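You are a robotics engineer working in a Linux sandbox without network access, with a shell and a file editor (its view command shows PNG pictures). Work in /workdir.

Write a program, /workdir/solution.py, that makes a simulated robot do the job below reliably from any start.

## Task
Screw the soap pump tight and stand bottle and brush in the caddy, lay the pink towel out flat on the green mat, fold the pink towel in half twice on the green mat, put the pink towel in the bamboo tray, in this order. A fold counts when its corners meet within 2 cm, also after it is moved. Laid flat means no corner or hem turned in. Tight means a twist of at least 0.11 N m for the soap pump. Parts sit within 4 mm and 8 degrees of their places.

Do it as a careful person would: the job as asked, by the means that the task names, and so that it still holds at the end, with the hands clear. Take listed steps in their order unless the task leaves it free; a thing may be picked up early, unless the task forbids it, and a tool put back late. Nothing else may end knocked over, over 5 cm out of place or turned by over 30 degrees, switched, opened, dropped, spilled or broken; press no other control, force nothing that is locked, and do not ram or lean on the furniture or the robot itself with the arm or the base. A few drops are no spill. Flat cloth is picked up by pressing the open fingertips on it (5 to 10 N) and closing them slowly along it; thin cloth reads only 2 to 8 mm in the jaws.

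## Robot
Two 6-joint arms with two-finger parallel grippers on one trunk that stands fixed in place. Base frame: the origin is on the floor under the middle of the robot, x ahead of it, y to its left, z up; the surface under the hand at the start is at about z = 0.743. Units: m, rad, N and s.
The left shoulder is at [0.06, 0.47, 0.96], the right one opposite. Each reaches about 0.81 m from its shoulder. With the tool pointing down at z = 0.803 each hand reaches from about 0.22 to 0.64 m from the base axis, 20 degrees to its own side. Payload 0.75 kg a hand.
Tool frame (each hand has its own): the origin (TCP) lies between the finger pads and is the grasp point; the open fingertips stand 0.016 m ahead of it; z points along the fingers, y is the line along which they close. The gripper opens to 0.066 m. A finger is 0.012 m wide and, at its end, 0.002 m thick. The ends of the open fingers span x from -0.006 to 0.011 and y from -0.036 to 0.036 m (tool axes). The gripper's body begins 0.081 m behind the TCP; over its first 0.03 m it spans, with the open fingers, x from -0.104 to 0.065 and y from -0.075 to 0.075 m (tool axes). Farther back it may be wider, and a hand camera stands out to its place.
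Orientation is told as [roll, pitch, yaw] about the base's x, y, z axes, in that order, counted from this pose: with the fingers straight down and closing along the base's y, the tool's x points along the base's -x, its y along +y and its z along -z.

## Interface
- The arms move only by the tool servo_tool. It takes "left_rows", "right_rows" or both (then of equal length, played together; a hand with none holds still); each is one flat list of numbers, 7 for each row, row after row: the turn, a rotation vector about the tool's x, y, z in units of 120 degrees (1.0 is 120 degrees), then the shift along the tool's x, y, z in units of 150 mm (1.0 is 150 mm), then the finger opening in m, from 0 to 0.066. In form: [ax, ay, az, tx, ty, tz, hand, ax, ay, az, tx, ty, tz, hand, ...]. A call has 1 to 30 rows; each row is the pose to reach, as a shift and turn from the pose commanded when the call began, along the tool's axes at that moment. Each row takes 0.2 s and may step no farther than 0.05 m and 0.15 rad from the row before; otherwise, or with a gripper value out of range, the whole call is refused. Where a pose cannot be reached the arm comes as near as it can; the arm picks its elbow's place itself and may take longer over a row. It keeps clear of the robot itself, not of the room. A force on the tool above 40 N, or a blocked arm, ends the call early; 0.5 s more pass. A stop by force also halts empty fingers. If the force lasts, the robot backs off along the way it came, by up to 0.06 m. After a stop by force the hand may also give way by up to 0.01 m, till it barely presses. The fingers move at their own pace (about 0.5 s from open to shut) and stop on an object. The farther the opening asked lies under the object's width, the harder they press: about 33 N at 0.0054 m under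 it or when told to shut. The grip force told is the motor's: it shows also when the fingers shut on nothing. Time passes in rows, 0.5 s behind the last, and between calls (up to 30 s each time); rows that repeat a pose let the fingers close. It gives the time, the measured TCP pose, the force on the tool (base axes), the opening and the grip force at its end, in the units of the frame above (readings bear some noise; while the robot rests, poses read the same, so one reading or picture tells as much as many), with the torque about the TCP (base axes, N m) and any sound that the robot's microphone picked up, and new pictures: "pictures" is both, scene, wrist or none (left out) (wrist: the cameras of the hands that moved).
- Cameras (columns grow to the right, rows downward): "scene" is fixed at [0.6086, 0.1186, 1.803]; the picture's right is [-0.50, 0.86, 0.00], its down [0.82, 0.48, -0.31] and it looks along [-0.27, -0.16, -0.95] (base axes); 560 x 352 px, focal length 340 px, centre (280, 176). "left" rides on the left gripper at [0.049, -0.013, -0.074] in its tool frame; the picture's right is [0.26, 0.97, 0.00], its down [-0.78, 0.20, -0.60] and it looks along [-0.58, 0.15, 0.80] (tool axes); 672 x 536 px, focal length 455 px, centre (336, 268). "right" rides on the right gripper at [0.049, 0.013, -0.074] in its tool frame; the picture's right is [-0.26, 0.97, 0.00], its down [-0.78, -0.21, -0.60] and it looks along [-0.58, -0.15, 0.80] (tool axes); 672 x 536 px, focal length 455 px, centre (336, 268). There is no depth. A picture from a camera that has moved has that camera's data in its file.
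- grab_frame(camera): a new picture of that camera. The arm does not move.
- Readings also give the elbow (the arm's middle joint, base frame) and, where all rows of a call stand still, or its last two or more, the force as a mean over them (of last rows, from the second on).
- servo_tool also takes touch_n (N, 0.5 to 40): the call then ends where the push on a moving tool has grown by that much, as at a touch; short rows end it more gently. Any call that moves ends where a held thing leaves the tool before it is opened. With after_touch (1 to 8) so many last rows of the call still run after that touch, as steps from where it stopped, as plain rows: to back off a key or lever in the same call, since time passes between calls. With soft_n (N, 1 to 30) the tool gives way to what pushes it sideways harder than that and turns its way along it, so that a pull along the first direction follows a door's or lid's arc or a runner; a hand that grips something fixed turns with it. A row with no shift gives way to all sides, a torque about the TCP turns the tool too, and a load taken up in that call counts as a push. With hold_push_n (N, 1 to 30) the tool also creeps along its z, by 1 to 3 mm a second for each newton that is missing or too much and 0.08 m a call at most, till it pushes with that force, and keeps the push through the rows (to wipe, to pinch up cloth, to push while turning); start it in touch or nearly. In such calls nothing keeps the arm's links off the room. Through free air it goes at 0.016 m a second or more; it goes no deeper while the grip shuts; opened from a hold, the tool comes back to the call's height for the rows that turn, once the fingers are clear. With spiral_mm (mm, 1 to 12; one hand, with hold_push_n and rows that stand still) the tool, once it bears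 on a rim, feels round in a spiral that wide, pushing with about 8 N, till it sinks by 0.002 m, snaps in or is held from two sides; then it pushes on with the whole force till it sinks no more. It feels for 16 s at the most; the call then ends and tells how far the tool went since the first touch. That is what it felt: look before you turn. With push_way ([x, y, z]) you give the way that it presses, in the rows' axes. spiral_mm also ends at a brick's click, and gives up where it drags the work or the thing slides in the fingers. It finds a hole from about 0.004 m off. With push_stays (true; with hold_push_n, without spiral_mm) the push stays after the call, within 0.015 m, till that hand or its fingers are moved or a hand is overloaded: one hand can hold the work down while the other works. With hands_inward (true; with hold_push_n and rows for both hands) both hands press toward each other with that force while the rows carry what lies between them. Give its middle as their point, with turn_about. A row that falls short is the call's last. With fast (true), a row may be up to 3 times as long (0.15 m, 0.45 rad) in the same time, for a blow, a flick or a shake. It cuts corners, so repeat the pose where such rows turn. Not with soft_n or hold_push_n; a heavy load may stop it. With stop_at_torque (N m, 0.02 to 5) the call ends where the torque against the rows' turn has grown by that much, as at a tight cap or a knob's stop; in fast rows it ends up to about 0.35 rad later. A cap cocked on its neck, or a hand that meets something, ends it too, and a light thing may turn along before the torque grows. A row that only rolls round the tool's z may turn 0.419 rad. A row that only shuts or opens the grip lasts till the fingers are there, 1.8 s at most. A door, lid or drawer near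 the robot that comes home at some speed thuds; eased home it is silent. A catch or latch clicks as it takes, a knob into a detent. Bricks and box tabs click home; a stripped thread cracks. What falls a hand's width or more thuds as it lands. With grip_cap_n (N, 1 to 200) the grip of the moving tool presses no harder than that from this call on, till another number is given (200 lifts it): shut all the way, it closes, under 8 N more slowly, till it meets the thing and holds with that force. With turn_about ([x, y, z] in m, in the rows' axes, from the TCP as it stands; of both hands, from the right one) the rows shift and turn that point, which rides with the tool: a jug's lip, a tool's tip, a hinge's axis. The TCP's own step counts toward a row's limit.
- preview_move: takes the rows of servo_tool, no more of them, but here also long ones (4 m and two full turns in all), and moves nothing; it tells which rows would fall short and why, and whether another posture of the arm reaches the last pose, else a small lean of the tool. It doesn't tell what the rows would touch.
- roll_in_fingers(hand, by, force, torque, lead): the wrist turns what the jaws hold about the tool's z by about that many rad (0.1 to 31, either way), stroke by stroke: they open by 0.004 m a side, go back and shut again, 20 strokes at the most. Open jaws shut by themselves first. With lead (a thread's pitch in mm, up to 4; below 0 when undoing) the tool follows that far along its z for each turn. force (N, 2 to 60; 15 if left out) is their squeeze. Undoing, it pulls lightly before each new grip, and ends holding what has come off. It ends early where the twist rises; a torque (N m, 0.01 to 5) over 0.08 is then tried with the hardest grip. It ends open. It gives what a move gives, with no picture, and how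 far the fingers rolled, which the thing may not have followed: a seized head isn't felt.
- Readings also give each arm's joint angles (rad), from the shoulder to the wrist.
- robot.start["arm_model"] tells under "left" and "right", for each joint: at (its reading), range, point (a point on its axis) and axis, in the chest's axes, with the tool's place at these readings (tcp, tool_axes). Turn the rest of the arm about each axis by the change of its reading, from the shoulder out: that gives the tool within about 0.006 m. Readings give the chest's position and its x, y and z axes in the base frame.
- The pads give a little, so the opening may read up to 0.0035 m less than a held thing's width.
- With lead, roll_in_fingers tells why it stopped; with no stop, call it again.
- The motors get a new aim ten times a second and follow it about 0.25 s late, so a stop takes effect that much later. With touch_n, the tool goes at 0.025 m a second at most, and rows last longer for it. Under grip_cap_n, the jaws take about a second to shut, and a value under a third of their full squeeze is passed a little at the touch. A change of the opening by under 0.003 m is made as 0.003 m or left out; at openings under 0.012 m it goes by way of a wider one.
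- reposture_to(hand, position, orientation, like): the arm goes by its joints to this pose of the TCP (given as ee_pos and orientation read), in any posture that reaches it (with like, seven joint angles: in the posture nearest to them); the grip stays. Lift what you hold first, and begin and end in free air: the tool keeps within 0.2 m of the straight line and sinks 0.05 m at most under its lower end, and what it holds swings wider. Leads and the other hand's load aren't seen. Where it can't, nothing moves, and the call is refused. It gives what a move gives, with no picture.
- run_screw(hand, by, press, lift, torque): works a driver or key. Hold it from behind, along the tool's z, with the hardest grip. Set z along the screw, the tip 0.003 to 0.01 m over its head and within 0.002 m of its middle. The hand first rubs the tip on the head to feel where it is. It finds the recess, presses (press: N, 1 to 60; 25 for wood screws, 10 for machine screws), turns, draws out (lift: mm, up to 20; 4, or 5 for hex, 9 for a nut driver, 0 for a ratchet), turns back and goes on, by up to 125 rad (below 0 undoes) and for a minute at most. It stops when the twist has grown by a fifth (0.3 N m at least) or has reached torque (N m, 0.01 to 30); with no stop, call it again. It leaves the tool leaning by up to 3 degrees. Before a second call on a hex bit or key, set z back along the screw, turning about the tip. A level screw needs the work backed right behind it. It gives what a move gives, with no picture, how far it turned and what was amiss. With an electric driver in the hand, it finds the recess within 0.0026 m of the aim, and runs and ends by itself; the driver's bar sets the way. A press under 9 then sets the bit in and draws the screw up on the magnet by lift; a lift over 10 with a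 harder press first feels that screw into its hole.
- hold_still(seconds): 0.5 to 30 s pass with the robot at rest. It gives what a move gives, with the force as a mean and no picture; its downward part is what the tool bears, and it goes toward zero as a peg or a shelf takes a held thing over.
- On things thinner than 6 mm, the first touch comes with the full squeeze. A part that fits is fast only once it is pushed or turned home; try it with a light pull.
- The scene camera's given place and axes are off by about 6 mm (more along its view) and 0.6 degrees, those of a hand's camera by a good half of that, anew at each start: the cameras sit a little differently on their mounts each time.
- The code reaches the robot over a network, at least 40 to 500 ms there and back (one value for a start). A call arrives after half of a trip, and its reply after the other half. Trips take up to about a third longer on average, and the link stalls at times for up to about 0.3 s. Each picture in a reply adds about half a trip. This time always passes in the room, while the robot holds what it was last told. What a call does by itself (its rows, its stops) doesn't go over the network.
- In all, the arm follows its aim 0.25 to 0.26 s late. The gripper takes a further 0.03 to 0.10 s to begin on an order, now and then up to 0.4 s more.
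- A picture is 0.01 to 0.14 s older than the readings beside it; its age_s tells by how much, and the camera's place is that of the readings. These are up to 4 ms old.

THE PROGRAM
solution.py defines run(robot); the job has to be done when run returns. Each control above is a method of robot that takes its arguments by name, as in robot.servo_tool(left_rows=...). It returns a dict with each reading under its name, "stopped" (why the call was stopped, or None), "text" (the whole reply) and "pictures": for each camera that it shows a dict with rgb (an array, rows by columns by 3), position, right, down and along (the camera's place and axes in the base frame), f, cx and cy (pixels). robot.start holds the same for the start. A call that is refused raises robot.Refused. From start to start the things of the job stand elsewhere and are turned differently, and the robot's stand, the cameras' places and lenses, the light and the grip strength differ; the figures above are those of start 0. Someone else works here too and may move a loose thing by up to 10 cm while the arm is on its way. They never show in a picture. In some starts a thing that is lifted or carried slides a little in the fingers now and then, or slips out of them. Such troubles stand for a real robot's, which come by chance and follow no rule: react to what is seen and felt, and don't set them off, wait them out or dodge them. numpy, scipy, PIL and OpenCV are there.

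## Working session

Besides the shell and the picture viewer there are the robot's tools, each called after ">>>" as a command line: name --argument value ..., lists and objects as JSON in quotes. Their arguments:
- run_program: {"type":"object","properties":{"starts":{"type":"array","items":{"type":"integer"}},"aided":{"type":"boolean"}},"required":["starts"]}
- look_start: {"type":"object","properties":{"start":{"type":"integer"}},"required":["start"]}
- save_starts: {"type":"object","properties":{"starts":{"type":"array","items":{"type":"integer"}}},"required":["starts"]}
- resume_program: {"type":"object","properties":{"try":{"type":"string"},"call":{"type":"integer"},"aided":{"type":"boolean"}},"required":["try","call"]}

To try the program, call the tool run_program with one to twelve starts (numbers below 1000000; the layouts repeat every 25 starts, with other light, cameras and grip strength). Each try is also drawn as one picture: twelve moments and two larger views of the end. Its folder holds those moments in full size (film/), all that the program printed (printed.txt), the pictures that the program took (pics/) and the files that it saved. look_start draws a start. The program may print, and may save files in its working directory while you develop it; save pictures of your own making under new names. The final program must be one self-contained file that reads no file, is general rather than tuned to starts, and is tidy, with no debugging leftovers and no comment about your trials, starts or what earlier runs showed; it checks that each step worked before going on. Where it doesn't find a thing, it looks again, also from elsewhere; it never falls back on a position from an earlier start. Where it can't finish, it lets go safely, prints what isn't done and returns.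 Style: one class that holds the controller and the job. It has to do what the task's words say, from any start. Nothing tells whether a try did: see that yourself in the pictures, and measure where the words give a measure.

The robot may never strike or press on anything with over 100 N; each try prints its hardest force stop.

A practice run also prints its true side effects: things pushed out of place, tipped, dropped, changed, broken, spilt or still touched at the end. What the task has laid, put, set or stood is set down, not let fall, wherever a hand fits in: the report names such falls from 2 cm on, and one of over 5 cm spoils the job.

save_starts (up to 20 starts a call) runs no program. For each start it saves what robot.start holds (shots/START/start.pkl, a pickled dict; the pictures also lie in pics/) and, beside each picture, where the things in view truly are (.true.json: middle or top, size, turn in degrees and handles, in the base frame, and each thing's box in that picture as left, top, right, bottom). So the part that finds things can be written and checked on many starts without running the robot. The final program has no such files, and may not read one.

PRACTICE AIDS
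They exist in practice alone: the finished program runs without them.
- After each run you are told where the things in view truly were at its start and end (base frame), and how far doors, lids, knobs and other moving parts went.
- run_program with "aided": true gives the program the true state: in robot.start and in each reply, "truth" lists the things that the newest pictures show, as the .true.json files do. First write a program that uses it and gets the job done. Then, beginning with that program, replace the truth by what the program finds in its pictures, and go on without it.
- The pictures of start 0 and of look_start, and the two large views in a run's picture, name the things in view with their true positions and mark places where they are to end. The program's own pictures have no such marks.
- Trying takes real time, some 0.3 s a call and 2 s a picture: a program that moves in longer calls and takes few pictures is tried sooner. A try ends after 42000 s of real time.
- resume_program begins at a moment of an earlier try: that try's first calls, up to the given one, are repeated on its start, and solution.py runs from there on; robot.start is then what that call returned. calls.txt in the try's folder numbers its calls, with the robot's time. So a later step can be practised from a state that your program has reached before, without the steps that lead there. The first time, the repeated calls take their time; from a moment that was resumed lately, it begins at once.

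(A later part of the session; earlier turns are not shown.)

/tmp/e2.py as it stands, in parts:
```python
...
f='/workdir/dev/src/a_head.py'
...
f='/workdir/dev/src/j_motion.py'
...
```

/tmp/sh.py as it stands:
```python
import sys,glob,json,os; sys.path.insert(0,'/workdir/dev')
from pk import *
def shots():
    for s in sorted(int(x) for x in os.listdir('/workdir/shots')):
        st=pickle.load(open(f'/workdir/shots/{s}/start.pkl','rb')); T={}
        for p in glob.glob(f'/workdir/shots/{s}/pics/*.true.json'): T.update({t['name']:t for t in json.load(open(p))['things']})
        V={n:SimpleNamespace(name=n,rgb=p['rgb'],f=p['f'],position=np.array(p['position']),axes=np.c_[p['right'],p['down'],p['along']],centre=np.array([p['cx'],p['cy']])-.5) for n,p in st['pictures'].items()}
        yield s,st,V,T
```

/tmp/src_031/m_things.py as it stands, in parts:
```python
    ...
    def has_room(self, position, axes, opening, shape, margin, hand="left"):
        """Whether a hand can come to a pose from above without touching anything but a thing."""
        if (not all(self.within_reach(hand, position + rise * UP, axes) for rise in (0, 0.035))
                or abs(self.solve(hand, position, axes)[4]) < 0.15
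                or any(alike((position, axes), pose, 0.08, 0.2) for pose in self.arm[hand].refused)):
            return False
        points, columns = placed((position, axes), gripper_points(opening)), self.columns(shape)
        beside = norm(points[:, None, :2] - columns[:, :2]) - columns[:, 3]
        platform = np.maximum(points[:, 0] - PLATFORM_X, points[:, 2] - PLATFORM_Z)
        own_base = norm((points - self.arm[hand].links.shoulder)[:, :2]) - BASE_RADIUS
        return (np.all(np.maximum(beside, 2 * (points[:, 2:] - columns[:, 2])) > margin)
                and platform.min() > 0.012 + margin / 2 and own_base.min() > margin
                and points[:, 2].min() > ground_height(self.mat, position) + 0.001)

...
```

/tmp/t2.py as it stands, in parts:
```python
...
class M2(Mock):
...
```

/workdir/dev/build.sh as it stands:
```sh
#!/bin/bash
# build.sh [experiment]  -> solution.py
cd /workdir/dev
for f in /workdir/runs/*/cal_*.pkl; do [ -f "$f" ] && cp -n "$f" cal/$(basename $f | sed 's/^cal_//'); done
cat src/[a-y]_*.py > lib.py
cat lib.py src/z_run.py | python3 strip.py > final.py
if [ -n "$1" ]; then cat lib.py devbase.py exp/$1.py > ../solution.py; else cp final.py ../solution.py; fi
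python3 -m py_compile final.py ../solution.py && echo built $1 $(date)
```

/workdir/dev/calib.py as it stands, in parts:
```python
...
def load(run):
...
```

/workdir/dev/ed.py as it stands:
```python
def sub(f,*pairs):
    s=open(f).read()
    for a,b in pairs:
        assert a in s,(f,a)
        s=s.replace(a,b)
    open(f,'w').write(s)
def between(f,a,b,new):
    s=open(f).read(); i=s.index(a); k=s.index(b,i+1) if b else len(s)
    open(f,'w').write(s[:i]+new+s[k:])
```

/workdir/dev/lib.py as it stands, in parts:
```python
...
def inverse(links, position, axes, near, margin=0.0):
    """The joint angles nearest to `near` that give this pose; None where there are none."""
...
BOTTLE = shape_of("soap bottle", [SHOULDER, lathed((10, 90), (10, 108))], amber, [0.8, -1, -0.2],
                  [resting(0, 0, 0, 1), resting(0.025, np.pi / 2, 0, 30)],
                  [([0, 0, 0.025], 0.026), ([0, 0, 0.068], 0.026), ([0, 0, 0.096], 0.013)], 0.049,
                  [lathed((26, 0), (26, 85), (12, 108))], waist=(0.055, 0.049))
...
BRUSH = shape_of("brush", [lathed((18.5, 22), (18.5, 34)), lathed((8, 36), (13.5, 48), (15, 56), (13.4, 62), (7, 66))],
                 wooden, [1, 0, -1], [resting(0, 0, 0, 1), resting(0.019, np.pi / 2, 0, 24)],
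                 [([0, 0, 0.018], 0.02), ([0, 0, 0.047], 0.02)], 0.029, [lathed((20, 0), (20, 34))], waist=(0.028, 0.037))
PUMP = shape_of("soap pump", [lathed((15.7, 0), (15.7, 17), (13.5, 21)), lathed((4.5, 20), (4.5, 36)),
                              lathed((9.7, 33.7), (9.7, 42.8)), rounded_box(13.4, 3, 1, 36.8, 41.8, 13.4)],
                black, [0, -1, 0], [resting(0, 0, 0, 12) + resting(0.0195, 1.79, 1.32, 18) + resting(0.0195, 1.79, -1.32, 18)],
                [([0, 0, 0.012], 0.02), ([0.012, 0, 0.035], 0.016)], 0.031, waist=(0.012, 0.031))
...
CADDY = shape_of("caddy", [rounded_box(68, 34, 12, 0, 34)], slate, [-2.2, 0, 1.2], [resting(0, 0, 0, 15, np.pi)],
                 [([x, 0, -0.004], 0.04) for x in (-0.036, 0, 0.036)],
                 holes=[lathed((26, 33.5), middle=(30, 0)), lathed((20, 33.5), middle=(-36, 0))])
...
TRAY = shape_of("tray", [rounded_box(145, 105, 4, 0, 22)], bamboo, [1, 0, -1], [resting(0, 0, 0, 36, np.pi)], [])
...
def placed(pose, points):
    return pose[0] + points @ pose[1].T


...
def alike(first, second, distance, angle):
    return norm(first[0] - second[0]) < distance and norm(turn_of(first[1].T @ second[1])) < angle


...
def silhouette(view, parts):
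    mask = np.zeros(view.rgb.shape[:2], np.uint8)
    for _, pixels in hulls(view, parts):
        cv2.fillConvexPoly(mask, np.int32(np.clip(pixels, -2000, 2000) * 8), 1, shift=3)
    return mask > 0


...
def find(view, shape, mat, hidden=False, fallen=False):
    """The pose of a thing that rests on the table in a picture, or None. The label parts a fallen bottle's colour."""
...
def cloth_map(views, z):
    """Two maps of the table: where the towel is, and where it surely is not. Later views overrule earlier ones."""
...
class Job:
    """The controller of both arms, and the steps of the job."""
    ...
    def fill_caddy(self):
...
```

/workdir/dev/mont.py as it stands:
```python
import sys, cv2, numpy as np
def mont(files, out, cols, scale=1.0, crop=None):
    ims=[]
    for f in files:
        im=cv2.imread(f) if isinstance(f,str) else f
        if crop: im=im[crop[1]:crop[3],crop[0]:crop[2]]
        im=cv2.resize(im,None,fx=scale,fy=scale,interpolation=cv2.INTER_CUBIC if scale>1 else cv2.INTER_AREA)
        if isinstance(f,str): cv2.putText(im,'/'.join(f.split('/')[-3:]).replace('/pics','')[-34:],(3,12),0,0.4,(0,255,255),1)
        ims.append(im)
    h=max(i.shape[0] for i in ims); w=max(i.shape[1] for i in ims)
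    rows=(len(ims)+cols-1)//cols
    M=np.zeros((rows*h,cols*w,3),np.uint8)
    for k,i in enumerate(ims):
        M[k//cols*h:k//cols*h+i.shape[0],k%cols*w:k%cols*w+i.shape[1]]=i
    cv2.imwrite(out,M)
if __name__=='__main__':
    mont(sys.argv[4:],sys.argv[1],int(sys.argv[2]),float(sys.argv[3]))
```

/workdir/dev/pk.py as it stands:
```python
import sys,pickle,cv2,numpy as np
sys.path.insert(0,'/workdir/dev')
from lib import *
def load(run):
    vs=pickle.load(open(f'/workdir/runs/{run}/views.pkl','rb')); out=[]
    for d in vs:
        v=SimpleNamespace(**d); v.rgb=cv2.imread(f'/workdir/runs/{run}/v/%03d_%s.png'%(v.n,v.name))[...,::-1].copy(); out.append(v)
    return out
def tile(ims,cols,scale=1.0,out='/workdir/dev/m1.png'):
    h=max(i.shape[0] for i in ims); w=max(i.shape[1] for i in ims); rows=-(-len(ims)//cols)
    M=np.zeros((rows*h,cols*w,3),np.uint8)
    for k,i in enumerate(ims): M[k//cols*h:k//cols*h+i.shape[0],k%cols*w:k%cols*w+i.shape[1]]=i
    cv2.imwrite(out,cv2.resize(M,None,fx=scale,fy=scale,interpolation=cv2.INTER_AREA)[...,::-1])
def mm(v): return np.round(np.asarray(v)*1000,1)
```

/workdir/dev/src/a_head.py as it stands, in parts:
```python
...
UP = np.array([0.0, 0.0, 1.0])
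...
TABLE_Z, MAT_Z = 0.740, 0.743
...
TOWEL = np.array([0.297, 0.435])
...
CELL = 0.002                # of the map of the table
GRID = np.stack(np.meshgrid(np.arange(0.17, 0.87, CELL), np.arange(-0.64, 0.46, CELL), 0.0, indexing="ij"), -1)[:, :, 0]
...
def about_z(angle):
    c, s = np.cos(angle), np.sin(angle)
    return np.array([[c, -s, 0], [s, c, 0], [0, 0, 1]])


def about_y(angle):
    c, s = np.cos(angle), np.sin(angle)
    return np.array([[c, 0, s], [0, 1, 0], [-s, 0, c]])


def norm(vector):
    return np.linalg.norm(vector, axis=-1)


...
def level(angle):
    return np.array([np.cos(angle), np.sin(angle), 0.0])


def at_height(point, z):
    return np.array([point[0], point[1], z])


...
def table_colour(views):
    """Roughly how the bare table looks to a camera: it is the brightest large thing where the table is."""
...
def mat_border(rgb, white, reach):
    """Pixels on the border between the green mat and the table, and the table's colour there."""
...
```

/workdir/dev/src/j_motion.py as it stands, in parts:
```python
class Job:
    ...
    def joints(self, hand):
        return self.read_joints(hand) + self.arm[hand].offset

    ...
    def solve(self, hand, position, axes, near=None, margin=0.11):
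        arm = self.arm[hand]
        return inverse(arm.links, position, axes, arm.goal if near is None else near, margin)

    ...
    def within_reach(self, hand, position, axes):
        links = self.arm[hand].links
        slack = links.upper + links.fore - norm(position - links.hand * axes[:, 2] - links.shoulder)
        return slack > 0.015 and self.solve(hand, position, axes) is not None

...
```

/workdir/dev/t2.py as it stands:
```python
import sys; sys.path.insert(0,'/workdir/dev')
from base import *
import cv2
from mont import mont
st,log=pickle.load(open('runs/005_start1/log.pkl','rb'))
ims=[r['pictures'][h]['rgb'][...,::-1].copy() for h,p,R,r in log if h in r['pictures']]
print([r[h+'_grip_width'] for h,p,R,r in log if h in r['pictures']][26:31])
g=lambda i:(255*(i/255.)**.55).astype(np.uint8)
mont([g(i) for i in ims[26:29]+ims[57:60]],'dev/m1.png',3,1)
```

View /workdir/dev/m1.png

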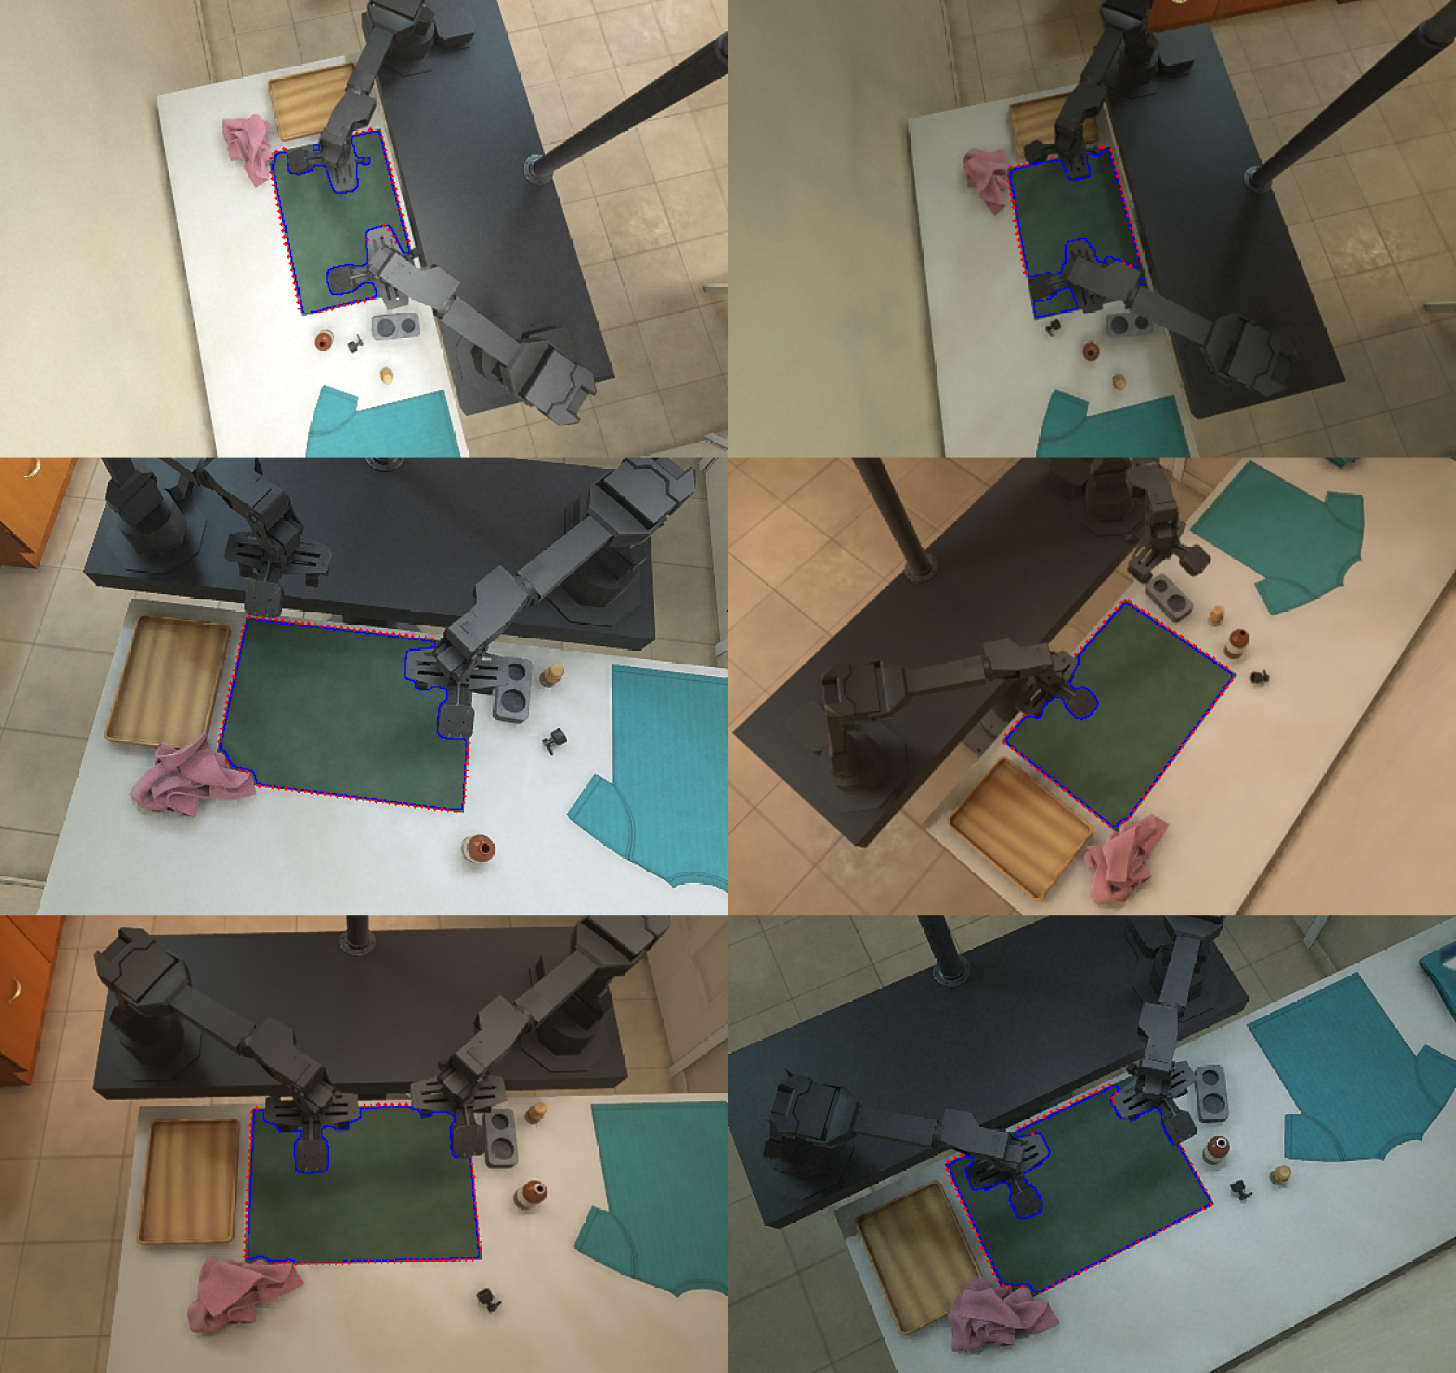

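```bash
cd /workdir; cat > /tmp/x3.py <<'E'
import sys; sys.path.insert(0,'/tmp')
from sh import *
par=int(sys.argv[1])
names={'stone caddy':CADDY,'soap bottle':BOTTLE,'nail brush':BRUSH,'soap pump':PUMP,'bamboo tray':TRAY}
for k,(s,st,V,T) in enumerate(shots()):
    if k%2!=par: continue
    v=V['scene']; w=table_colour([v]); b,t=mat_border(v.rgb,w,3); v.white=np.median(t,0)
    mat=np.r_[T['green mat']['top'][:2],0]
    TS={t['name']:t for t in json.load(open(glob.glob(f'/workdir/shots/{s}/pics/*scene*.true.json')[0]))['things']}
    out=[]
    for n,sh in names.items():
        if n not in TS: continue
        p=find(v,sh,mat)
        c=np.array(TS[n].get('centre',TS[n].get('top')))
        if p is None: out.append(n+' NONE')
        else:
            e=norm((placed(p,sh.middle)-c)[:2])
            if e>.03: out.append(n+' off %d'%(e*1000))
    try:
        cl=cloth_map([v],MAT_Z+.01)[0]; c=GRID[cl].mean(0)
        tw=[t for n,t in TS.items() if 'pink' in n]
        a=cl.sum()*CELL**2/TOWEL.prod()
        if not .12<a<.4: out.append('towel area %.2f'%a)
    except RuntimeError as e: out.append(str(e))
    if out: print(s,out,flush=True)
E
(python3 /tmp/x3.py 0 > /tmp/o0.txt 2>&1 & python3 /tmp/x3.py 1 > /tmp/o1.txt 2>&1; wait); cat /tmp/o0.txt /tmp/o1.txt | sort -n
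```

```text
0 ['soap pump off 104']
1 ['stone caddy NONE']
2 ['stone caddy NONE', 'soap pump off 291', 'bamboo tray NONE']
3 ['soap pump off 237']
5 ['soap pump off 410']
6 ['stone caddy NONE']
7 ['stone caddy NONE', 'soap bottle off 32', 'nail brush off 35']
8 ['soap pump off 402']
9 ['soap bottle NONE', 'soap pump off 278', 'bamboo tray NONE']
10 ['stone caddy NONE', 'bamboo tray NONE']
11 ['stone caddy NONE', 'soap pump off 192']
12 ['soap pump off 117', 'bamboo tray NONE']
13 ['stone caddy NONE', 'soap pump off 169']
14 ['stone caddy NONE']
15 ['soap pump off 151']
16 ['stone caddy NONE', 'soap pump off 96', 'bamboo tray NONE']
17 ['soap pump off 299', 'bamboo tray NONE']
18 ['soap pump off 215', 'bamboo tray NONE']
19 ['soap pump off 354']
20 ['stone caddy NONE', 'soap pump off 188', 'bamboo tray NONE']
21 ['stone caddy NONE']
22 ['soap pump off 265', 'bamboo tray NONE']
24 ['soap pump off 256', 'bamboo tray NONE']
634 ['soap bottle NONE', 'soap pump off 251', 'bamboo tray NONE']
700 ['soap pump off 109', 'bamboo tray NONE']
701 ['stone caddy NONE']
702 ['stone caddy NONE']
703 ['soap pump off 225']
704 ['soap pump off 188', 'bamboo tray NONE']
705 ['stone caddy NONE']
707 ['stone caddy NONE']
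708 ['stone caddy NONE', 'soap bottle NONE', 'soap pump off 419', 'bamboo tray NONE']
709 ['stone caddy NONE']
710 ['stone caddy NONE', 'bamboo tray NONE']
711 ['stone caddy NONE', 'bamboo tray NONE']
712 ['stone caddy NONE', 'soap pump off 121']
713 ['soap pump off 161', 'bamboo tray NONE']
714 ['stone caddy NONE', 'nail brush off 30', 'soap pump off 173']
715 ['stone caddy NONE', 'nail brush NONE', 'soap pump off 146']
716 ['stone caddy NONE', 'soap pump off 103']
717 ['stone caddy NONE']
718 ['soap pump off 225']
720 ['soap pump off 182', 'bamboo tray NONE']
721 ['soap pump off 173', 'bamboo tray NONE']
722 ['stone caddy NONE', 'bamboo tray NONE']
723 ['soap pump off 124']
724 ['soap pump off 250', 'bamboo tray NONE']
725 ['soap bottle NONE', 'soap pump off 123', 'bamboo tray NONE']
726 ['bamboo tray NONE']
727 ['soap pump off 283', 'bamboo tray NONE']
728 ['stone caddy NONE', 'soap pump off 238']
729 ['soap pump off 186']
730 ['stone caddy NONE']
731 ['stone caddy NONE']
732 ['soap pump off 87']
733 ['soap pump off 400', 'bamboo tray NONE']
734 ['stone caddy NONE', 'soap bottle NONE', 'soap pump off 282']
735 ['stone caddy NONE', 'soap pump off 169']
736 ['soap bottle NONE']
737 ['soap pump off 117']
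738 ['stone caddy NONE']
739 ['stone caddy NONE', 'soap pump off 543']
740 ['soap pump off 174']
741 ['stone caddy NONE', 'soap pump off 96']
742 ['stone caddy NONE', 'soap pump off 285', 'bamboo tray NONE']
743 ['soap pump off 230']
744 ['stone caddy NONE']
745 ['stone caddy NONE', 'soap pump off 176']
746 ['soap pump off 177', 'bamboo tray NONE']
747 ['stone caddy NONE', 'bamboo tray NONE']
748 ['nail brush NONE', 'bamboo tray NONE']
749 ['bamboo tray NONE']
750 ['soap pump off 85', 'bamboo tray NONE']
751 ['stone caddy NONE', 'bamboo tray NONE']
752 ['soap pump off 290']
753 ['stone caddy NONE']
754 ['soap pump off 189', 'bamboo tray NONE']
755 ['stone caddy NONE', 'soap pump off 275', 'bamboo tray NONE']
756 ['stone caddy NONE']
757 ['soap pump off 84', 'bamboo tray NONE']
758 ['soap pump off 414']
759 ['soap pump off 204', 'bamboo tray NONE']
760 ['stone caddy NONE', 'soap pump off 159', 'bamboo tray NONE']
761 ['soap pump off 141']
762 ['soap pump off 131']
763 ['soap pump off 162', 'bamboo tray NONE']
764 ['stone caddy NONE', 'soap pump off 163']
765 ['soap pump off 151']
766 ['stone caddy NONE', 'soap pump off 105']
767 ['soap pump off 297']
769 ['stone caddy NONE']
770 ['stone caddy NONE', 'bamboo tray NONE']
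771 ['soap pump off 182', 'bamboo tray NONE']
772 ['soap pump off 232']
773 ['stone caddy NONE', 'soap pump off 123']
774 ['bamboo tray NONE']
775 ['stone caddy NONE', 'soap pump off 104', 'bamboo tray NONE']
776 ['stone caddy NONE']
777 ['stone caddy NONE', 'bamboo tray NONE']
778 ['soap pump off 238', 'bamboo tray NONE']
779 ['soap pump off 194', 'bamboo tray NONE']
780 ['stone caddy NONE', 'soap bottle NONE', 'nail brush NONE']
781 ['stone caddy NONE', 'soap pump off 206', 'bamboo tray NONE']
783 ['stone caddy NONE', 'bamboo tray NONE']
784 ['soap pump off 283']
785 ['stone caddy NONE', 'bamboo tray NONE']
786 ['stone caddy NONE']
787 ['stone caddy NONE', 'soap pump off 102']
788 ['soap pump off 163']
789 ['stone caddy NONE', 'soap pump off 181']
790 ['soap pump off 156', 'bamboo tray NONE']
791 ['soap pump off 88', 'bamboo tray NONE']
792 ['soap bottle NONE', 'soap pump off 305']
793 ['stone caddy NONE']
795 ['stone caddy NONE']
796 ['stone caddy NONE', 'soap pump off 171', 'bamboo tray NONE']
797 ['stone caddy NONE', 'soap pump off 280']
```

```bash
cd /workdir; cat runs/031_start634/pics/024_scene.json; echo; cat runs/031_start624/printed.txt; head -50 runs/031_start624/calls.txt | cut -c1-150; ls runs/031_start624/pics | grep png | tr '\n' ' '
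```

```text
{"position": [0.7387, -0.054, 2.1984], "right": [0.1544, 0.988, 0.0], "down": [0.9559, -0.1494, -0.2527], "along": [-0.2497, 0.039, -0.9675], "f": 483.6, "cx": 280.0, "cy": 176.0, "age_s": 0.111}
Attempt 1 to screw the soap pump tight failed: the left hand cannot reach [0.494 0.398 0.94 ].
Attempt 2 to screw the soap pump tight failed: the left hand cannot reach [0.517 0.393 0.94 ].
Attempt 3 to screw the soap pump tight failed: the left hand cannot reach [0.508 0.394 0.94 ].
Attempt 4 to screw the soap pump tight failed: the left hand cannot reach [0.508 0.395 0.94 ].
Stopped: 4 attempts have failed. Not done: screw the soap pump tight; stand the bottle in the caddy; stand the brush in the caddy; lay the towel out flat; fold the towel twice; put the towel in the tray.
1 0.9 s reposture_to
2 1.8 s reposture_to
3 3.2 s servo_tool
4 6.0 s servo_tool
5 6.2 s grab_frame
6 6.6 s grab_frame
7 9.5 s servo_tool
8 9.8 s grab_frame
9 10.2 s grab_frame
10 16.6 s servo_tool
11 16.9 s grab_frame
12 17.3 s grab_frame
13 21.8 s servo_tool
14 22.0 s grab_frame
15 22.4 s grab_frame
16 26.9 s servo_tool
17 27.2 s grab_frame
18 27.5 s grab_frame
19 33.2 s servo_tool
20 33.5 s grab_frame
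21 34.6 s grab_frame
22 38.1 s servo_tool
23 38.4 s grab_frame
24 40.0 s servo_tool
25 41.2 s servo_tool
26 41.5 s grab_frame
27 42.6 s servo_tool
28 42.9 s grab_frame
29 44.0 s servo_tool
30 45.9 s servo_tool
31 46.2 s grab_frame
32 47.3 s servo_tool
33 48.2 s servo_tool
34 49.2 s servo_tool
35 50.2 s servo_tool
36 51.2 s servo_tool
37 54.2 s servo_tool
38 58.4 s servo_tool
39 59.3 s servo_tool
40 60.6 s servo_tool
41 62.4 s servo_tool
42 63.9 s servo_tool
43 65.1 s servo_tool
44 68.3 s servo_tool
45 68.5 s grab_frame
46 70.7 s servo_tool
47 73.6 s servo_tool
48 73.9 s grab_frame
49 77.0 s servo_tool
50 77.2 s grab_frame
000_left.png 000_right.png 000_scene.png 006_left.png 007_right.png 009_left.png 010_right.png 013_left.png 014_right.png 017_left.png 018_right.png 021_left.png 022_right.png 025_scene.png 026_scene.png 028_left.png 032_left.png 034_left.png 038_left.png 055_left.png 059_left.png 062_left.png 066_left.png 068_left.png 072_left.png 075_left.png 
```

```bash
cd /workdir; cat > /tmp/x4.py <<'E'
import sys; sys.path.insert(0,'/tmp')
from sh import *
def pic(f):
    p=json.load(open(f[:-4]+'.json')); rgb=cv2.imread(f)[...,::-1].copy()
    p=p.get('camera',p) if isinstance(p.get('camera'),dict) else p
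    return p,rgb
if __name__=='__main__':
    print(pic('/workdir/runs/031_start634/pics/024_scene.png')[0])
E
python3 /tmp/x4.py
```

```text
{'position': [0.7387, -0.054, 2.1984], 'right': [0.1544, 0.988, 0.0], 'down': [0.9559, -0.1494, -0.2527], 'along': [-0.2497, 0.039, -0.9675], 'f': 483.6, 'cx': 280.0, 'cy': 176.0, 'age_s': 0.111}
```

```bash
cd /workdir; cat > /tmp/x4.py <<'E'
import sys; sys.path.insert(0,'/tmp')
from sh import *
def scene(f):
    p=json.load(open(f[:-4]+'.json')); rgb=cv2.imread(f)[...,::-1].copy()
    return SimpleNamespace(name='scene',rgb=rgb,f=p['f'],position=np.array(p['position']),axes=np.c_[p['right'],p['down'],p['along']],centre=np.array([p['cx'],p['cy']])-.5)
if __name__=='__main__':
  for r in sorted(glob.glob('/workdir/runs/031_*')):
    s=int(r.split('start')[1]); f=sorted(glob.glob(r+'/pics/*scene.png'))[1]; v=scene(f)
    T={}
    for p in glob.glob(f'/workdir/shots/{s%25}/pics/*.true.json'): T.update({t['name']:t for t in json.load(open(p))['things']})
    w=table_colour([v]); b,t=mat_border(v.rgb,w,3); v.white=np.median(t,0); mat=np.r_[T['green mat']['top'][:2],0]
    out=[]; hid=False
    for n,sh in {'stone caddy':CADDY,'soap bottle':BOTTLE,'nail brush':BRUSH,'soap pump':PUMP,'bamboo tray':TRAY}.items():
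        p=find(v,sh,mat,hid if sh is PUMP else False)
        if sh is CADDY and p is not None: hid=cv2.dilate(silhouette(v,[placed(p,q) for q in sh.parts]).view(np.uint8),np.ones((7,7),np.uint8))>0
        c=np.array(T[n].get('centre',T[n].get('top'))) if n in T else np.zeros(3)
        out.append('NONE' if p is None else int(1000*norm((placed(p,sh.middle)-c)[:2])))
    cl=cloth_map([v],MAT_Z+.01)[0]
    print(s,len(t),np.round(w),np.round(v.white),out,'%.2f'%(cl.sum()*CELL**2/TOWEL.prod()))
E
python3 /tmp/x4.py
cat > /tmp/x5.py <<'E'
import sys,json,glob,time,traceback; sys.path.insert(0,'/workdir/dev')
src=open('/tmp/t2.py').read().split('for st in range(25)')[0]; exec(src)
par,N=int(sys.argv[1]),int(sys.argv[2]); only=int(sys.argv[3]) if len(sys.argv)>3 else None
import collections; C=collections.Counter()
for k in (range(par,N,2) if only is None else [only]):
    rng=np.random.default_rng(k); st=k%25; T={}
    for p in glob.glob(f'/workdir/shots/{st}/pics/*.true.json'): T.update({t['name']:t for t in json.load(open(p))['things']})
    if any(n not in T for n in('soap pump','soap bottle','nail brush','stone caddy')): continue
    j=M2((*T['green mat']['top'][:2],0)); j.loud=only is not None; j.reading={'right_contact_force':0}; j.o=[]; j.n=0
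    P=lambda n:at_height(T[n]['centre'],.74)
    pos={n:P(n) for n in('soap pump','soap bottle','nail brush','stone caddy')}
    if k>=25:
        for _ in range(100):
            n=('soap pump','soap bottle','nail brush')[rng.integers(3)]; q=P(n)+rng.uniform(.02,.1)*level(rng.uniform(0,6.3))
            R=about_z(np.radians(T['stone caddy']['yaw']+90)); loc=np.abs((q-pos['stone caddy'])@R)[:2]
            if q[0]>.235 and norm(np.maximum(loc-[.068,.034],0))>.04 and all(norm(q-pos[m])>.07 for m in pos if m not in(n,'stone caddy')): pos[n]=q; break
    yaw=T['soap pump']['yaw']-49 if k<25 else rng.uniform(0,360)
    R=about_z(np.radians(yaw))@about_y(1.79)@about_z(1.32*(1 if k<25 else rng.choice([-1,1])))
    j.things={'caddy':(P('stone caddy'),about_z(np.radians(T['stone caddy']['yaw']+90))),'soap bottle':(pos['soap bottle'],np.eye(3)),'brush':(pos['nail brush'],np.eye(3)),'soap pump':(at_height(pos['soap pump']-R@[.0055,0,.0215],.7595),R)}
    try:
        j.fill_caddy(); C['ok']+=1
    except Exception as e:
        C['fail']+=1; print(k,'FAIL',e,[f.name for f in traceback.extract_tb(e.__traceback__)][3:],j.o,{n:np.round(p[:2],2).tolist() for n,p in pos.items()},flush=True)
print(C)
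E
(timeout 550 python3 /tmp/x5.py 0 300 > /tmp/o0.txt 2>&1 & timeout 550 python3 /tmp/x5.py 1 300 > /tmp/o1.txt 2>&1; wait); cat /tmp/o0.txt /tmp/o1.txt | sort -n
```

```text
624 113 [176. 175. 170.] [136. 139. 132.] [11, 14, 11, 3, 10] 0.22
625 86 [135. 135. 126.] [96. 99. 92.] [9, 11, 9, 9, 12] 0.21
626 85 [206. 203. 189.] [184. 184. 167.] [6, 6, 6, 2, 5] 0.20
627 114 [158. 160. 143.] [133. 136. 119.] [17, 12, 17, 6, 'NONE'] 0.20
628 107 [186. 199. 204.] [173. 190. 193.] [3, 4, 4, 10, 2] 0.21
629 103 [185. 189. 186.] [156. 165. 160.] [9, 9, 5, 14, 13] 0.19
630 128 [190. 190. 183.] [152. 156. 147.] [22, 20, 22, 14, 24] 0.20
631 85 [185. 185. 178.] [131. 135. 126.] [12, 11, 11, 17, 5] 0.22
632 86 [196. 203. 197.] [165. 175. 168.] [11, 11, 10, 15, 9] 0.19
633 94 [155. 169. 162.] [107. 119. 113.] [9, 9, 9, 10, 550] 0.19
634 98 [198. 169. 139.] [145. 129. 107.] [29, 32, 23, 28, 24] 0.21
635 74 [194. 194. 186.] [165. 169. 161.] [13, 11, 13, 22, 'NONE'] 0.19
  P,R=s.goal(h); s.say(h,len(p)-1,'tip',mm(P+R@FINGERTIP),'lean %.0f'%np.degrees(np.arccos(-R[2,2])),'q',p[-1],'maxstep %.2f'%np.abs(np.diff(p,axis=0)).max())
  P,R=s.goal(h); s.say(h,len(p)-1,'tip',mm(P+R@FINGERTIP),'lean %.0f'%np.degrees(np.arccos(-R[2,2])),'q',p[-1],'maxstep %.2f'%np.abs(np.diff(p,axis=0)).max())
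/workdir/dev/mock.py:27: RuntimeWarning: invalid value encountered in arccos
/workdir/dev/mock.py:27: RuntimeWarning: invalid value encountered in arccos
Counter({'ok': 149, 'fail': 1})
Counter({'ok': 149, 'fail': 1})
110 FAIL the left hand cannot reach [0.395 0.435 0.94 ] ['trouble', 'persist', 'screw_on_pump', 'put_on_pump', 'set_upright', 'lay_outward', 'take', 'travel', 'swing', 'posture'] ['ttle 11/0'] {'soap pump': [0.4, 0.43], 'soap bottle': [0.62, 0.22], 'nail brush': [0.26, 0.42], 'stone caddy': [0.3, 0.34]}
245 FAIL the left hand cannot reach [0.335 0.412 0.94 ] ['trouble', 'persist', 'screw_on_pump', 'put_on_pump', 'set_upright', 'lay_outward', 'take', 'travel', 'swing', 'posture'] ['ttle 0/0'] {'soap pump': [0.4, 0.4], 'soap bottle': [0.48, 0.36], 'nail brush': [0.46, 0.29], 'stone caddy': [0.28, 0.31]}
```

```bash
cd /workdir; cat > /tmp/x6.py <<'E'
import sys; sys.argv=['x','0','300',sys.argv[1]]
import sys; sys.path.insert(0,'/workdir/dev')
import lib
o=lib.Job.travel
def tr(s,h,p,a,op=None):
    print('TRAVEL',p,'lean',lib.np.degrees(lib.np.arccos(-a[2,2])))
    for z in (p[2],p[2]+.03,.9,.92,.94): print('  ',z,lib.inverse(s.arm[h].links,lib.at_height(p,z),a,lib.PARK_POSTURE,-1))
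    print(s.arm[h].links.limits.T)
    return o(s,h,p,a,op)
lib.Job.travel=tr
exec(open('/tmp/x5.py').read())
E
python3 /tmp/x6.py 110 | tail -10; python3 /tmp/x6.py 245 | tail -10
```

```text
TRAVEL [0.395 0.435 0.834] lean 15.999999999999995
   0.8335262764193356 [ 0.126  0.091  2.342 -0.092  0.434 -2.923]
   0.8635262764193357 [ 0.126  0.008  2.31  -0.074  0.548 -2.944]
   0.9 [ 0.126 -0.078  2.258 -0.061  0.686 -2.96 ]
   0.92 [ 0.126 -0.118  2.224 -0.056  0.76  -2.966]
   0.94 [ 0.126 -0.153  2.185 -0.052  0.834 -2.972]
[[-3.054 -1.815  0.035 -3.054 -1.833 -3.054]
 [ 3.054  1.222  3.107  3.054  2.199  3.054]]
110 FAIL the left hand cannot reach [0.395 0.435 0.94 ] ['trouble', 'persist', 'screw_on_pump', 'put_on_pump', 'set_upright', 'lay_outward', 'take', 'tr', 'travel', 'swing', 'posture'] ['ttle 11/0'] {'soap pump': [0.4, 0.43], 'soap bottle': [0.62, 0.22], 'nail brush': [0.26, 0.42], 'stone caddy': [0.3, 0.34]}
Counter({'fail': 1})
TRAVEL [0.335 0.412 0.834] lean 4.000000000000042
   0.8343656893223992 [ 0.218  0.028  2.388 -0.021  0.657 -2.944]
   0.8643656893223992 [ 0.218 -0.056  2.353 -0.018  0.776 -2.948]
   0.9 [ 0.218 -0.14   2.297 -0.016  0.916 -2.951]
   0.92 [ 0.218 -0.179  2.26  -0.015  0.992 -2.952]
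   0.94 [ 0.218 -0.212  2.218 -0.014  1.067 -2.954]
[[-3.054 -1.815  0.035 -3.054 -1.833 -3.054]
 [ 3.054  1.222  3.107  3.054  2.199  3.054]]
245 FAIL the left hand cannot reach [0.335 0.412 0.94 ] ['trouble', 'persist', 'screw_on_pump', 'put_on_pump', 'set_upright', 'lay_outward', 'take', 'tr', 'travel', 'swing', 'posture'] ['ttle 0/0'] {'soap pump': [0.4, 0.4], 'soap bottle': [0.48, 0.36], 'nail brush': [0.46, 0.29], 'stone caddy': [0.28, 0.31]}
Counter({'fail': 1})
```

```bash
cd /workdir/dev; python3 - <<'E'
from ed import *
sub('src/m_things.py',('''        if (not all(self.within_reach(hand, position + rise * UP, axes) for rise in (0, 0.035))
                or abs(self.solve(hand, position, axes)[4]) < 0.15
                or any(alike((position, axes), pose, 0.08, 0.2) for pose in self.arm[hand].refused)):
            return False
''','''        joints = self.solve(hand, position, axes)
        if (not all(self.within_reach(hand, position + rise * UP, axes) for rise in (0, 0.035))
                or abs(joints[4]) < 0.15 or abs(joints[5]) > 2.7
                or any(alike((position, axes), pose, 0.08, 0.2) for pose in self.arm[hand].refused)):
            return False
'''))
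E
./build.sh; cd ..; (timeout 560 python3 /tmp/x5.py 0 1000 > /tmp/o0.txt 2>&1 & timeout 560 python3 /tmp/x5.py 1 1000 > /tmp/o1.txt 2>&1; wait); cat /tmp/o0.txt /tmp/o1.txt | sort -n
```

```text
built Fri Jan 1 17:55:31 UTC 2027
  P,R=s.goal(h); s.say(h,len(p)-1,'tip',mm(P+R@FINGERTIP),'lean %.0f'%np.degrees(np.arccos(-R[2,2])),'q',p[-1],'maxstep %.2f'%np.abs(np.diff(p,axis=0)).max())
  P,R=s.goal(h); s.say(h,len(p)-1,'tip',mm(P+R@FINGERTIP),'lean %.0f'%np.degrees(np.arccos(-R[2,2])),'q',p[-1],'maxstep %.2f'%np.abs(np.diff(p,axis=0)).max())
/workdir/dev/mock.py:27: RuntimeWarning: invalid value encountered in arccos
/workdir/dev/mock.py:27: RuntimeWarning: invalid value encountered in arccos
Counter({'ok': 496, 'fail': 4})
Counter({'ok': 497, 'fail': 3})
59 FAIL there is no room to hold the brush ['trouble', 'persist', 'stand_in_caddy', 'take', '<lambda>', 'grips', 'upright_grips'] ['ttle 0/0', 'pump 4/154', 'pump 38/0', 'pump 0/76', 'pump 0/15'] {'soap pump': [0.52, 0.3], 'soap bottle': [0.43, 0.37], 'nail brush': [0.71, 0.44], 'stone caddy': [0.29, 0.36]}
359 FAIL there is no room to hold the brush ['trouble', 'persist', 'stand_in_caddy', 'take', '<lambda>', 'grips', 'upright_grips'] ['ttle 0/0', 'pump 0/-15', 'pump 38/0', 'pump 0/76', 'pump 0/15'] {'soap pump': [0.52, 0.3], 'soap bottle': [0.43, 0.37], 'nail brush': [0.7, 0.32], 'stone caddy': [0.29, 0.36]}
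364 FAIL there is no room to hold the soap bottle ['trouble', 'persist', 'screw_on_pump', 'put_on_pump', 'fetch_bottle', 'take', '<lambda>', 'grips', 'upright_grips'] [] {'soap pump': [0.47, 0.41], 'soap bottle': [0.78, 0.3], 'nail brush': [0.28, 0.48], 'stone caddy': [0.34, 0.37]}
434 FAIL there is no room to hold the brush ['trouble', 'persist', 'stand_in_caddy', 'take', '<lambda>', 'grips', 'upright_grips'] ['ttle 0/0', 'pump 0/14', 'pump 0/36', 'pump 38/0', 'pump 0/-76', 'pump 0/15'] {'soap pump': [0.52, 0.3], 'soap bottle': [0.43, 0.37], 'nail brush': [0.7, 0.43], 'stone caddy': [0.29, 0.36]}
439 FAIL there is no room to hold the soap bottle ['trouble', 'persist', 'screw_on_pump', 'put_on_pump', 'fetch_bottle', 'take', '<lambda>', 'grips', 'upright_grips'] [] {'soap pump': [0.47, 0.41], 'soap bottle': [0.77, 0.27], 'nail brush': [0.28, 0.48], 'stone caddy': [0.34, 0.37]}
484 FAIL there is no room to hold the brush ['trouble', 'persist', 'stand_in_caddy', 'take', '<lambda>', 'grips', 'upright_grips'] ['ttle 0/0', 'pump 0/102', 'pump 38/0', 'pump 0/-76', 'pump 0/15'] {'soap pump': [0.52, 0.3], 'soap bottle': [0.43, 0.37], 'nail brush': [0.71, 0.32], 'stone caddy': [0.29, 0.36]}
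534 FAIL there is no room to hold the brush ['trouble', 'persist', 'stand_in_caddy', 'take', '<lambda>', 'grips', 'upright_grips'] ['ttle 0/0', 'pump 0/4', 'pump 38/0', 'pump 0/-76', 'pump 0/15'] {'soap pump': [0.52, 0.3], 'soap bottle': [0.43, 0.37], 'nail brush': [0.71, 0.44], 'stone caddy': [0.29, 0.36]}
```

```bash
cd /workdir/dev; ./build.sh; python3 /tmp/lint.py | head -20; python3 /tmp/t2.py 99 2>&1 | cut -c1-150 | tail -26; python3 /tmp/t3.py 99 2>&1 | cut -c1-150 | tail -12
```

```text
built Fri Jan 1 18:07:51 UTC 2027
unused local times resampled
unused local yaw leanings
unused local out leanings
unused local least blobs
unused local labels blobs
unused local middle lathed
unused local around lathed
unused local half_x rounded_box
unused local half_y rounded_box
unused local radius rounded_box
unused local bottom rounded_box
unused local top rounded_box
unused local x rounded_box
unused local bright black
unused local neutral black
unused local bright slate
unused local neutral slate
unused local bright amber
unused local red amber
unused local blue amber
  P,R=s.goal(h); s.say(h,len(p)-1,'tip',mm(P+R@FINGERTIP),'lean %.0f'%np.degrees(np.arccos(-R[2,2])),'q',p[-1],'maxstep %.2f'%np.abs(np.diff(p,axis=0)
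0 ok t=214 cpu 0.6 ['ttle 0/0', 'pump 0/18', 'pump 38/0', 'pump 0/76', 'pump 0/10', 'rush 19/-131'] maxstep 3.14
1 ok t=241 cpu 0.5 ['ttle 7/0', 'pump 0/-14', 'pump 0/36', 'pump 38/0', 'pump 0/76', 'pump 0/15', 'rush 7/-16'] maxstep 3.14
2 ok t=212 cpu 0.5 ['ttle 0/0', 'pump 0/-71', 'pump 38/0', 'pump 0/76', 'pump 0/21', 'rush 11/-84'] maxstep 3.14
3 ok t=222 cpu 0.6 ['ttle 4/0', 'pump 0/-126', 'pump 38/0', 'pump 0/76', 'pump 0/13', 'rush 15/-141'] maxstep 3.14
4 ok t=213 cpu 0.4 ['ttle 0/0', 'pump 0/-76', 'pump 38/0', 'pump 0/76', 'pump 0/26', 'rush 11/0'] maxstep 3.14
5 ok t=210 cpu 0.4 ['ttle 0/0', 'pump 0/37', 'pump 38/0', 'pump 0/76', 'pump 0/14', 'rush 7/0'] maxstep 3.14
6 ok t=244 cpu 0.5 ['ttle 0/0', 'pump 0/2', 'pump 0/36', 'pump 38/0', 'pump 0/76', 'pump 0/16', 'rush 7/0'] maxstep 3.14
7 ok t=216 cpu 0.4 ['ttle 0/0', 'pump 7/-117', 'pump 38/0', 'pump 0/76', 'pump 0/12', 'rush 7/0'] maxstep 3.14
8 ok t=209 cpu 1.5 ['ttle 0/0', 'pump 11/49', 'pump 38/0', 'pump 0/76', 'pump 0/15', 'rush 4/0'] maxstep 3.14
9 ok t=215 cpu 0.4 ['ttle 0/0', 'pump 0/93', 'pump 38/0', 'pump 0/76', 'pump 0/15', 'rush 7/0'] maxstep 3.14
10 ok t=214 cpu 1.1 ['ttle 7/0', 'pump 0/-49', 'pump 38/0', 'pump 0/76', 'pump 0/18', 'rush 11/-89'] maxstep 3.14
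11 ok t=213 cpu 0.4 ['ttle 0/0', 'pump 0/-105', 'pump 38/0', 'pump 0/76', 'pump 0/22', 'rush 7/0'] maxstep 3.14
12 ok t=215 cpu 0.4 ['ttle 7/0', 'pump 7/40', 'pump 38/0', 'pump 0/76', 'pump 0/16', 'rush 7/0'] maxstep 3.14
13 ok t=217 cpu 0.4 ['ttle 0/0', 'pump 0/-152', 'pump 38/0', 'pump 0/76', 'pump 0/17', 'rush 7/0'] maxstep 3.14
14 ok t=214 cpu 0.4 ['ttle 27/0', 'pump 0/-93', 'pump 38/0', 'pump 0/76', 'pump 0/14', 'rush 7/-17'] maxstep 3.14
15 ok t=213 cpu 0.4 ['ttle 0/0', 'pump 0/28', 'pump 38/0', 'pump 0/76', 'pump 0/16', 'rush 7/-124'] maxstep 3.14
16 ok t=217 cpu 0.5 ['ttle 0/0', 'pump 0/-64', 'pump 38/0', 'pump 0/76', 'pump 0/21', 'rush 15/0'] maxstep 3.14
17 ok t=208 cpu 0.4 ['ttle 0/0', 'pump 0/7', 'pump 38/0', 'pump 0/76', 'pump 0/9', 'rush 7/17'] maxstep 3.14
18 ok t=213 cpu 0.5 ['ttle 24/0', 'pump 0/-91', 'pump 38/0', 'pump 0/76', 'pump 0/19', 'rush 11/-35'] maxstep 3.14
19 ok t=220 cpu 0.5 ['ttle 0/0', 'pump 11/53', 'pump 38/0', 'pump 0/76', 'pump 0/12', 'rush 11/-126'] maxstep 3.14
20 ok t=211 cpu 0.4 ['ttle 0/0', 'pump 0/-48', 'pump 38/0', 'pump 0/76', 'pump 0/13', 'rush 7/0'] maxstep 3.14
21 ok t=209 cpu 0.9 ['ttle 0/0', 'pump 0/-59', 'pump 38/0', 'pump 0/76', 'pump 0/11', 'rush 7/-50'] maxstep 3.14
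22 ok t=212 cpu 0.4 ['ttle 0/0', 'pump 0/9', 'pump 38/0', 'pump 0/76', 'pump 0/15', 'rush 7/0'] maxstep 3.14
23 ok t=225 cpu 1.1 ['ttle 0/0', 'pump 0/127', 'pump 38/0', 'pump 0/76', 'pump 0/16', 'rush 11/-126'] maxstep 3.14
24 ok t=242 cpu 0.5 ['ttle 0/0', 'pump 0/9', 'pump 0/36', 'pump 38/0', 'pump 0/76', 'pump 0/20', 'rush 7/0'] maxstep 3.14
0 203 maxstep [np.float64(0.26), np.float64(0.28)]
1 139 maxstep [np.float64(0.24), np.float64(0.23)]
2 139 maxstep [np.float64(0.24), np.float64(0.25)]
3 142 maxstep [np.float64(0.21), np.float64(0.28)]
4 140 maxstep [np.float64(0.19), np.float64(0.24)]
5 141 maxstep [np.float64(0.24), np.float64(0.24)]
6 140 maxstep [np.float64(0.19), np.float64(0.26)]
7 140 maxstep [np.float64(0.21), np.float64(0.24)]
8 141 maxstep [np.float64(0.25), np.float64(0.23)]
9 141 maxstep [np.float64(0.24), np.float64(0.2)]
10 141 maxstep [np.float64(0.25), np.float64(0.21)]
11 141 maxstep [np.float64(0.25), np.float64(0.21)]
```

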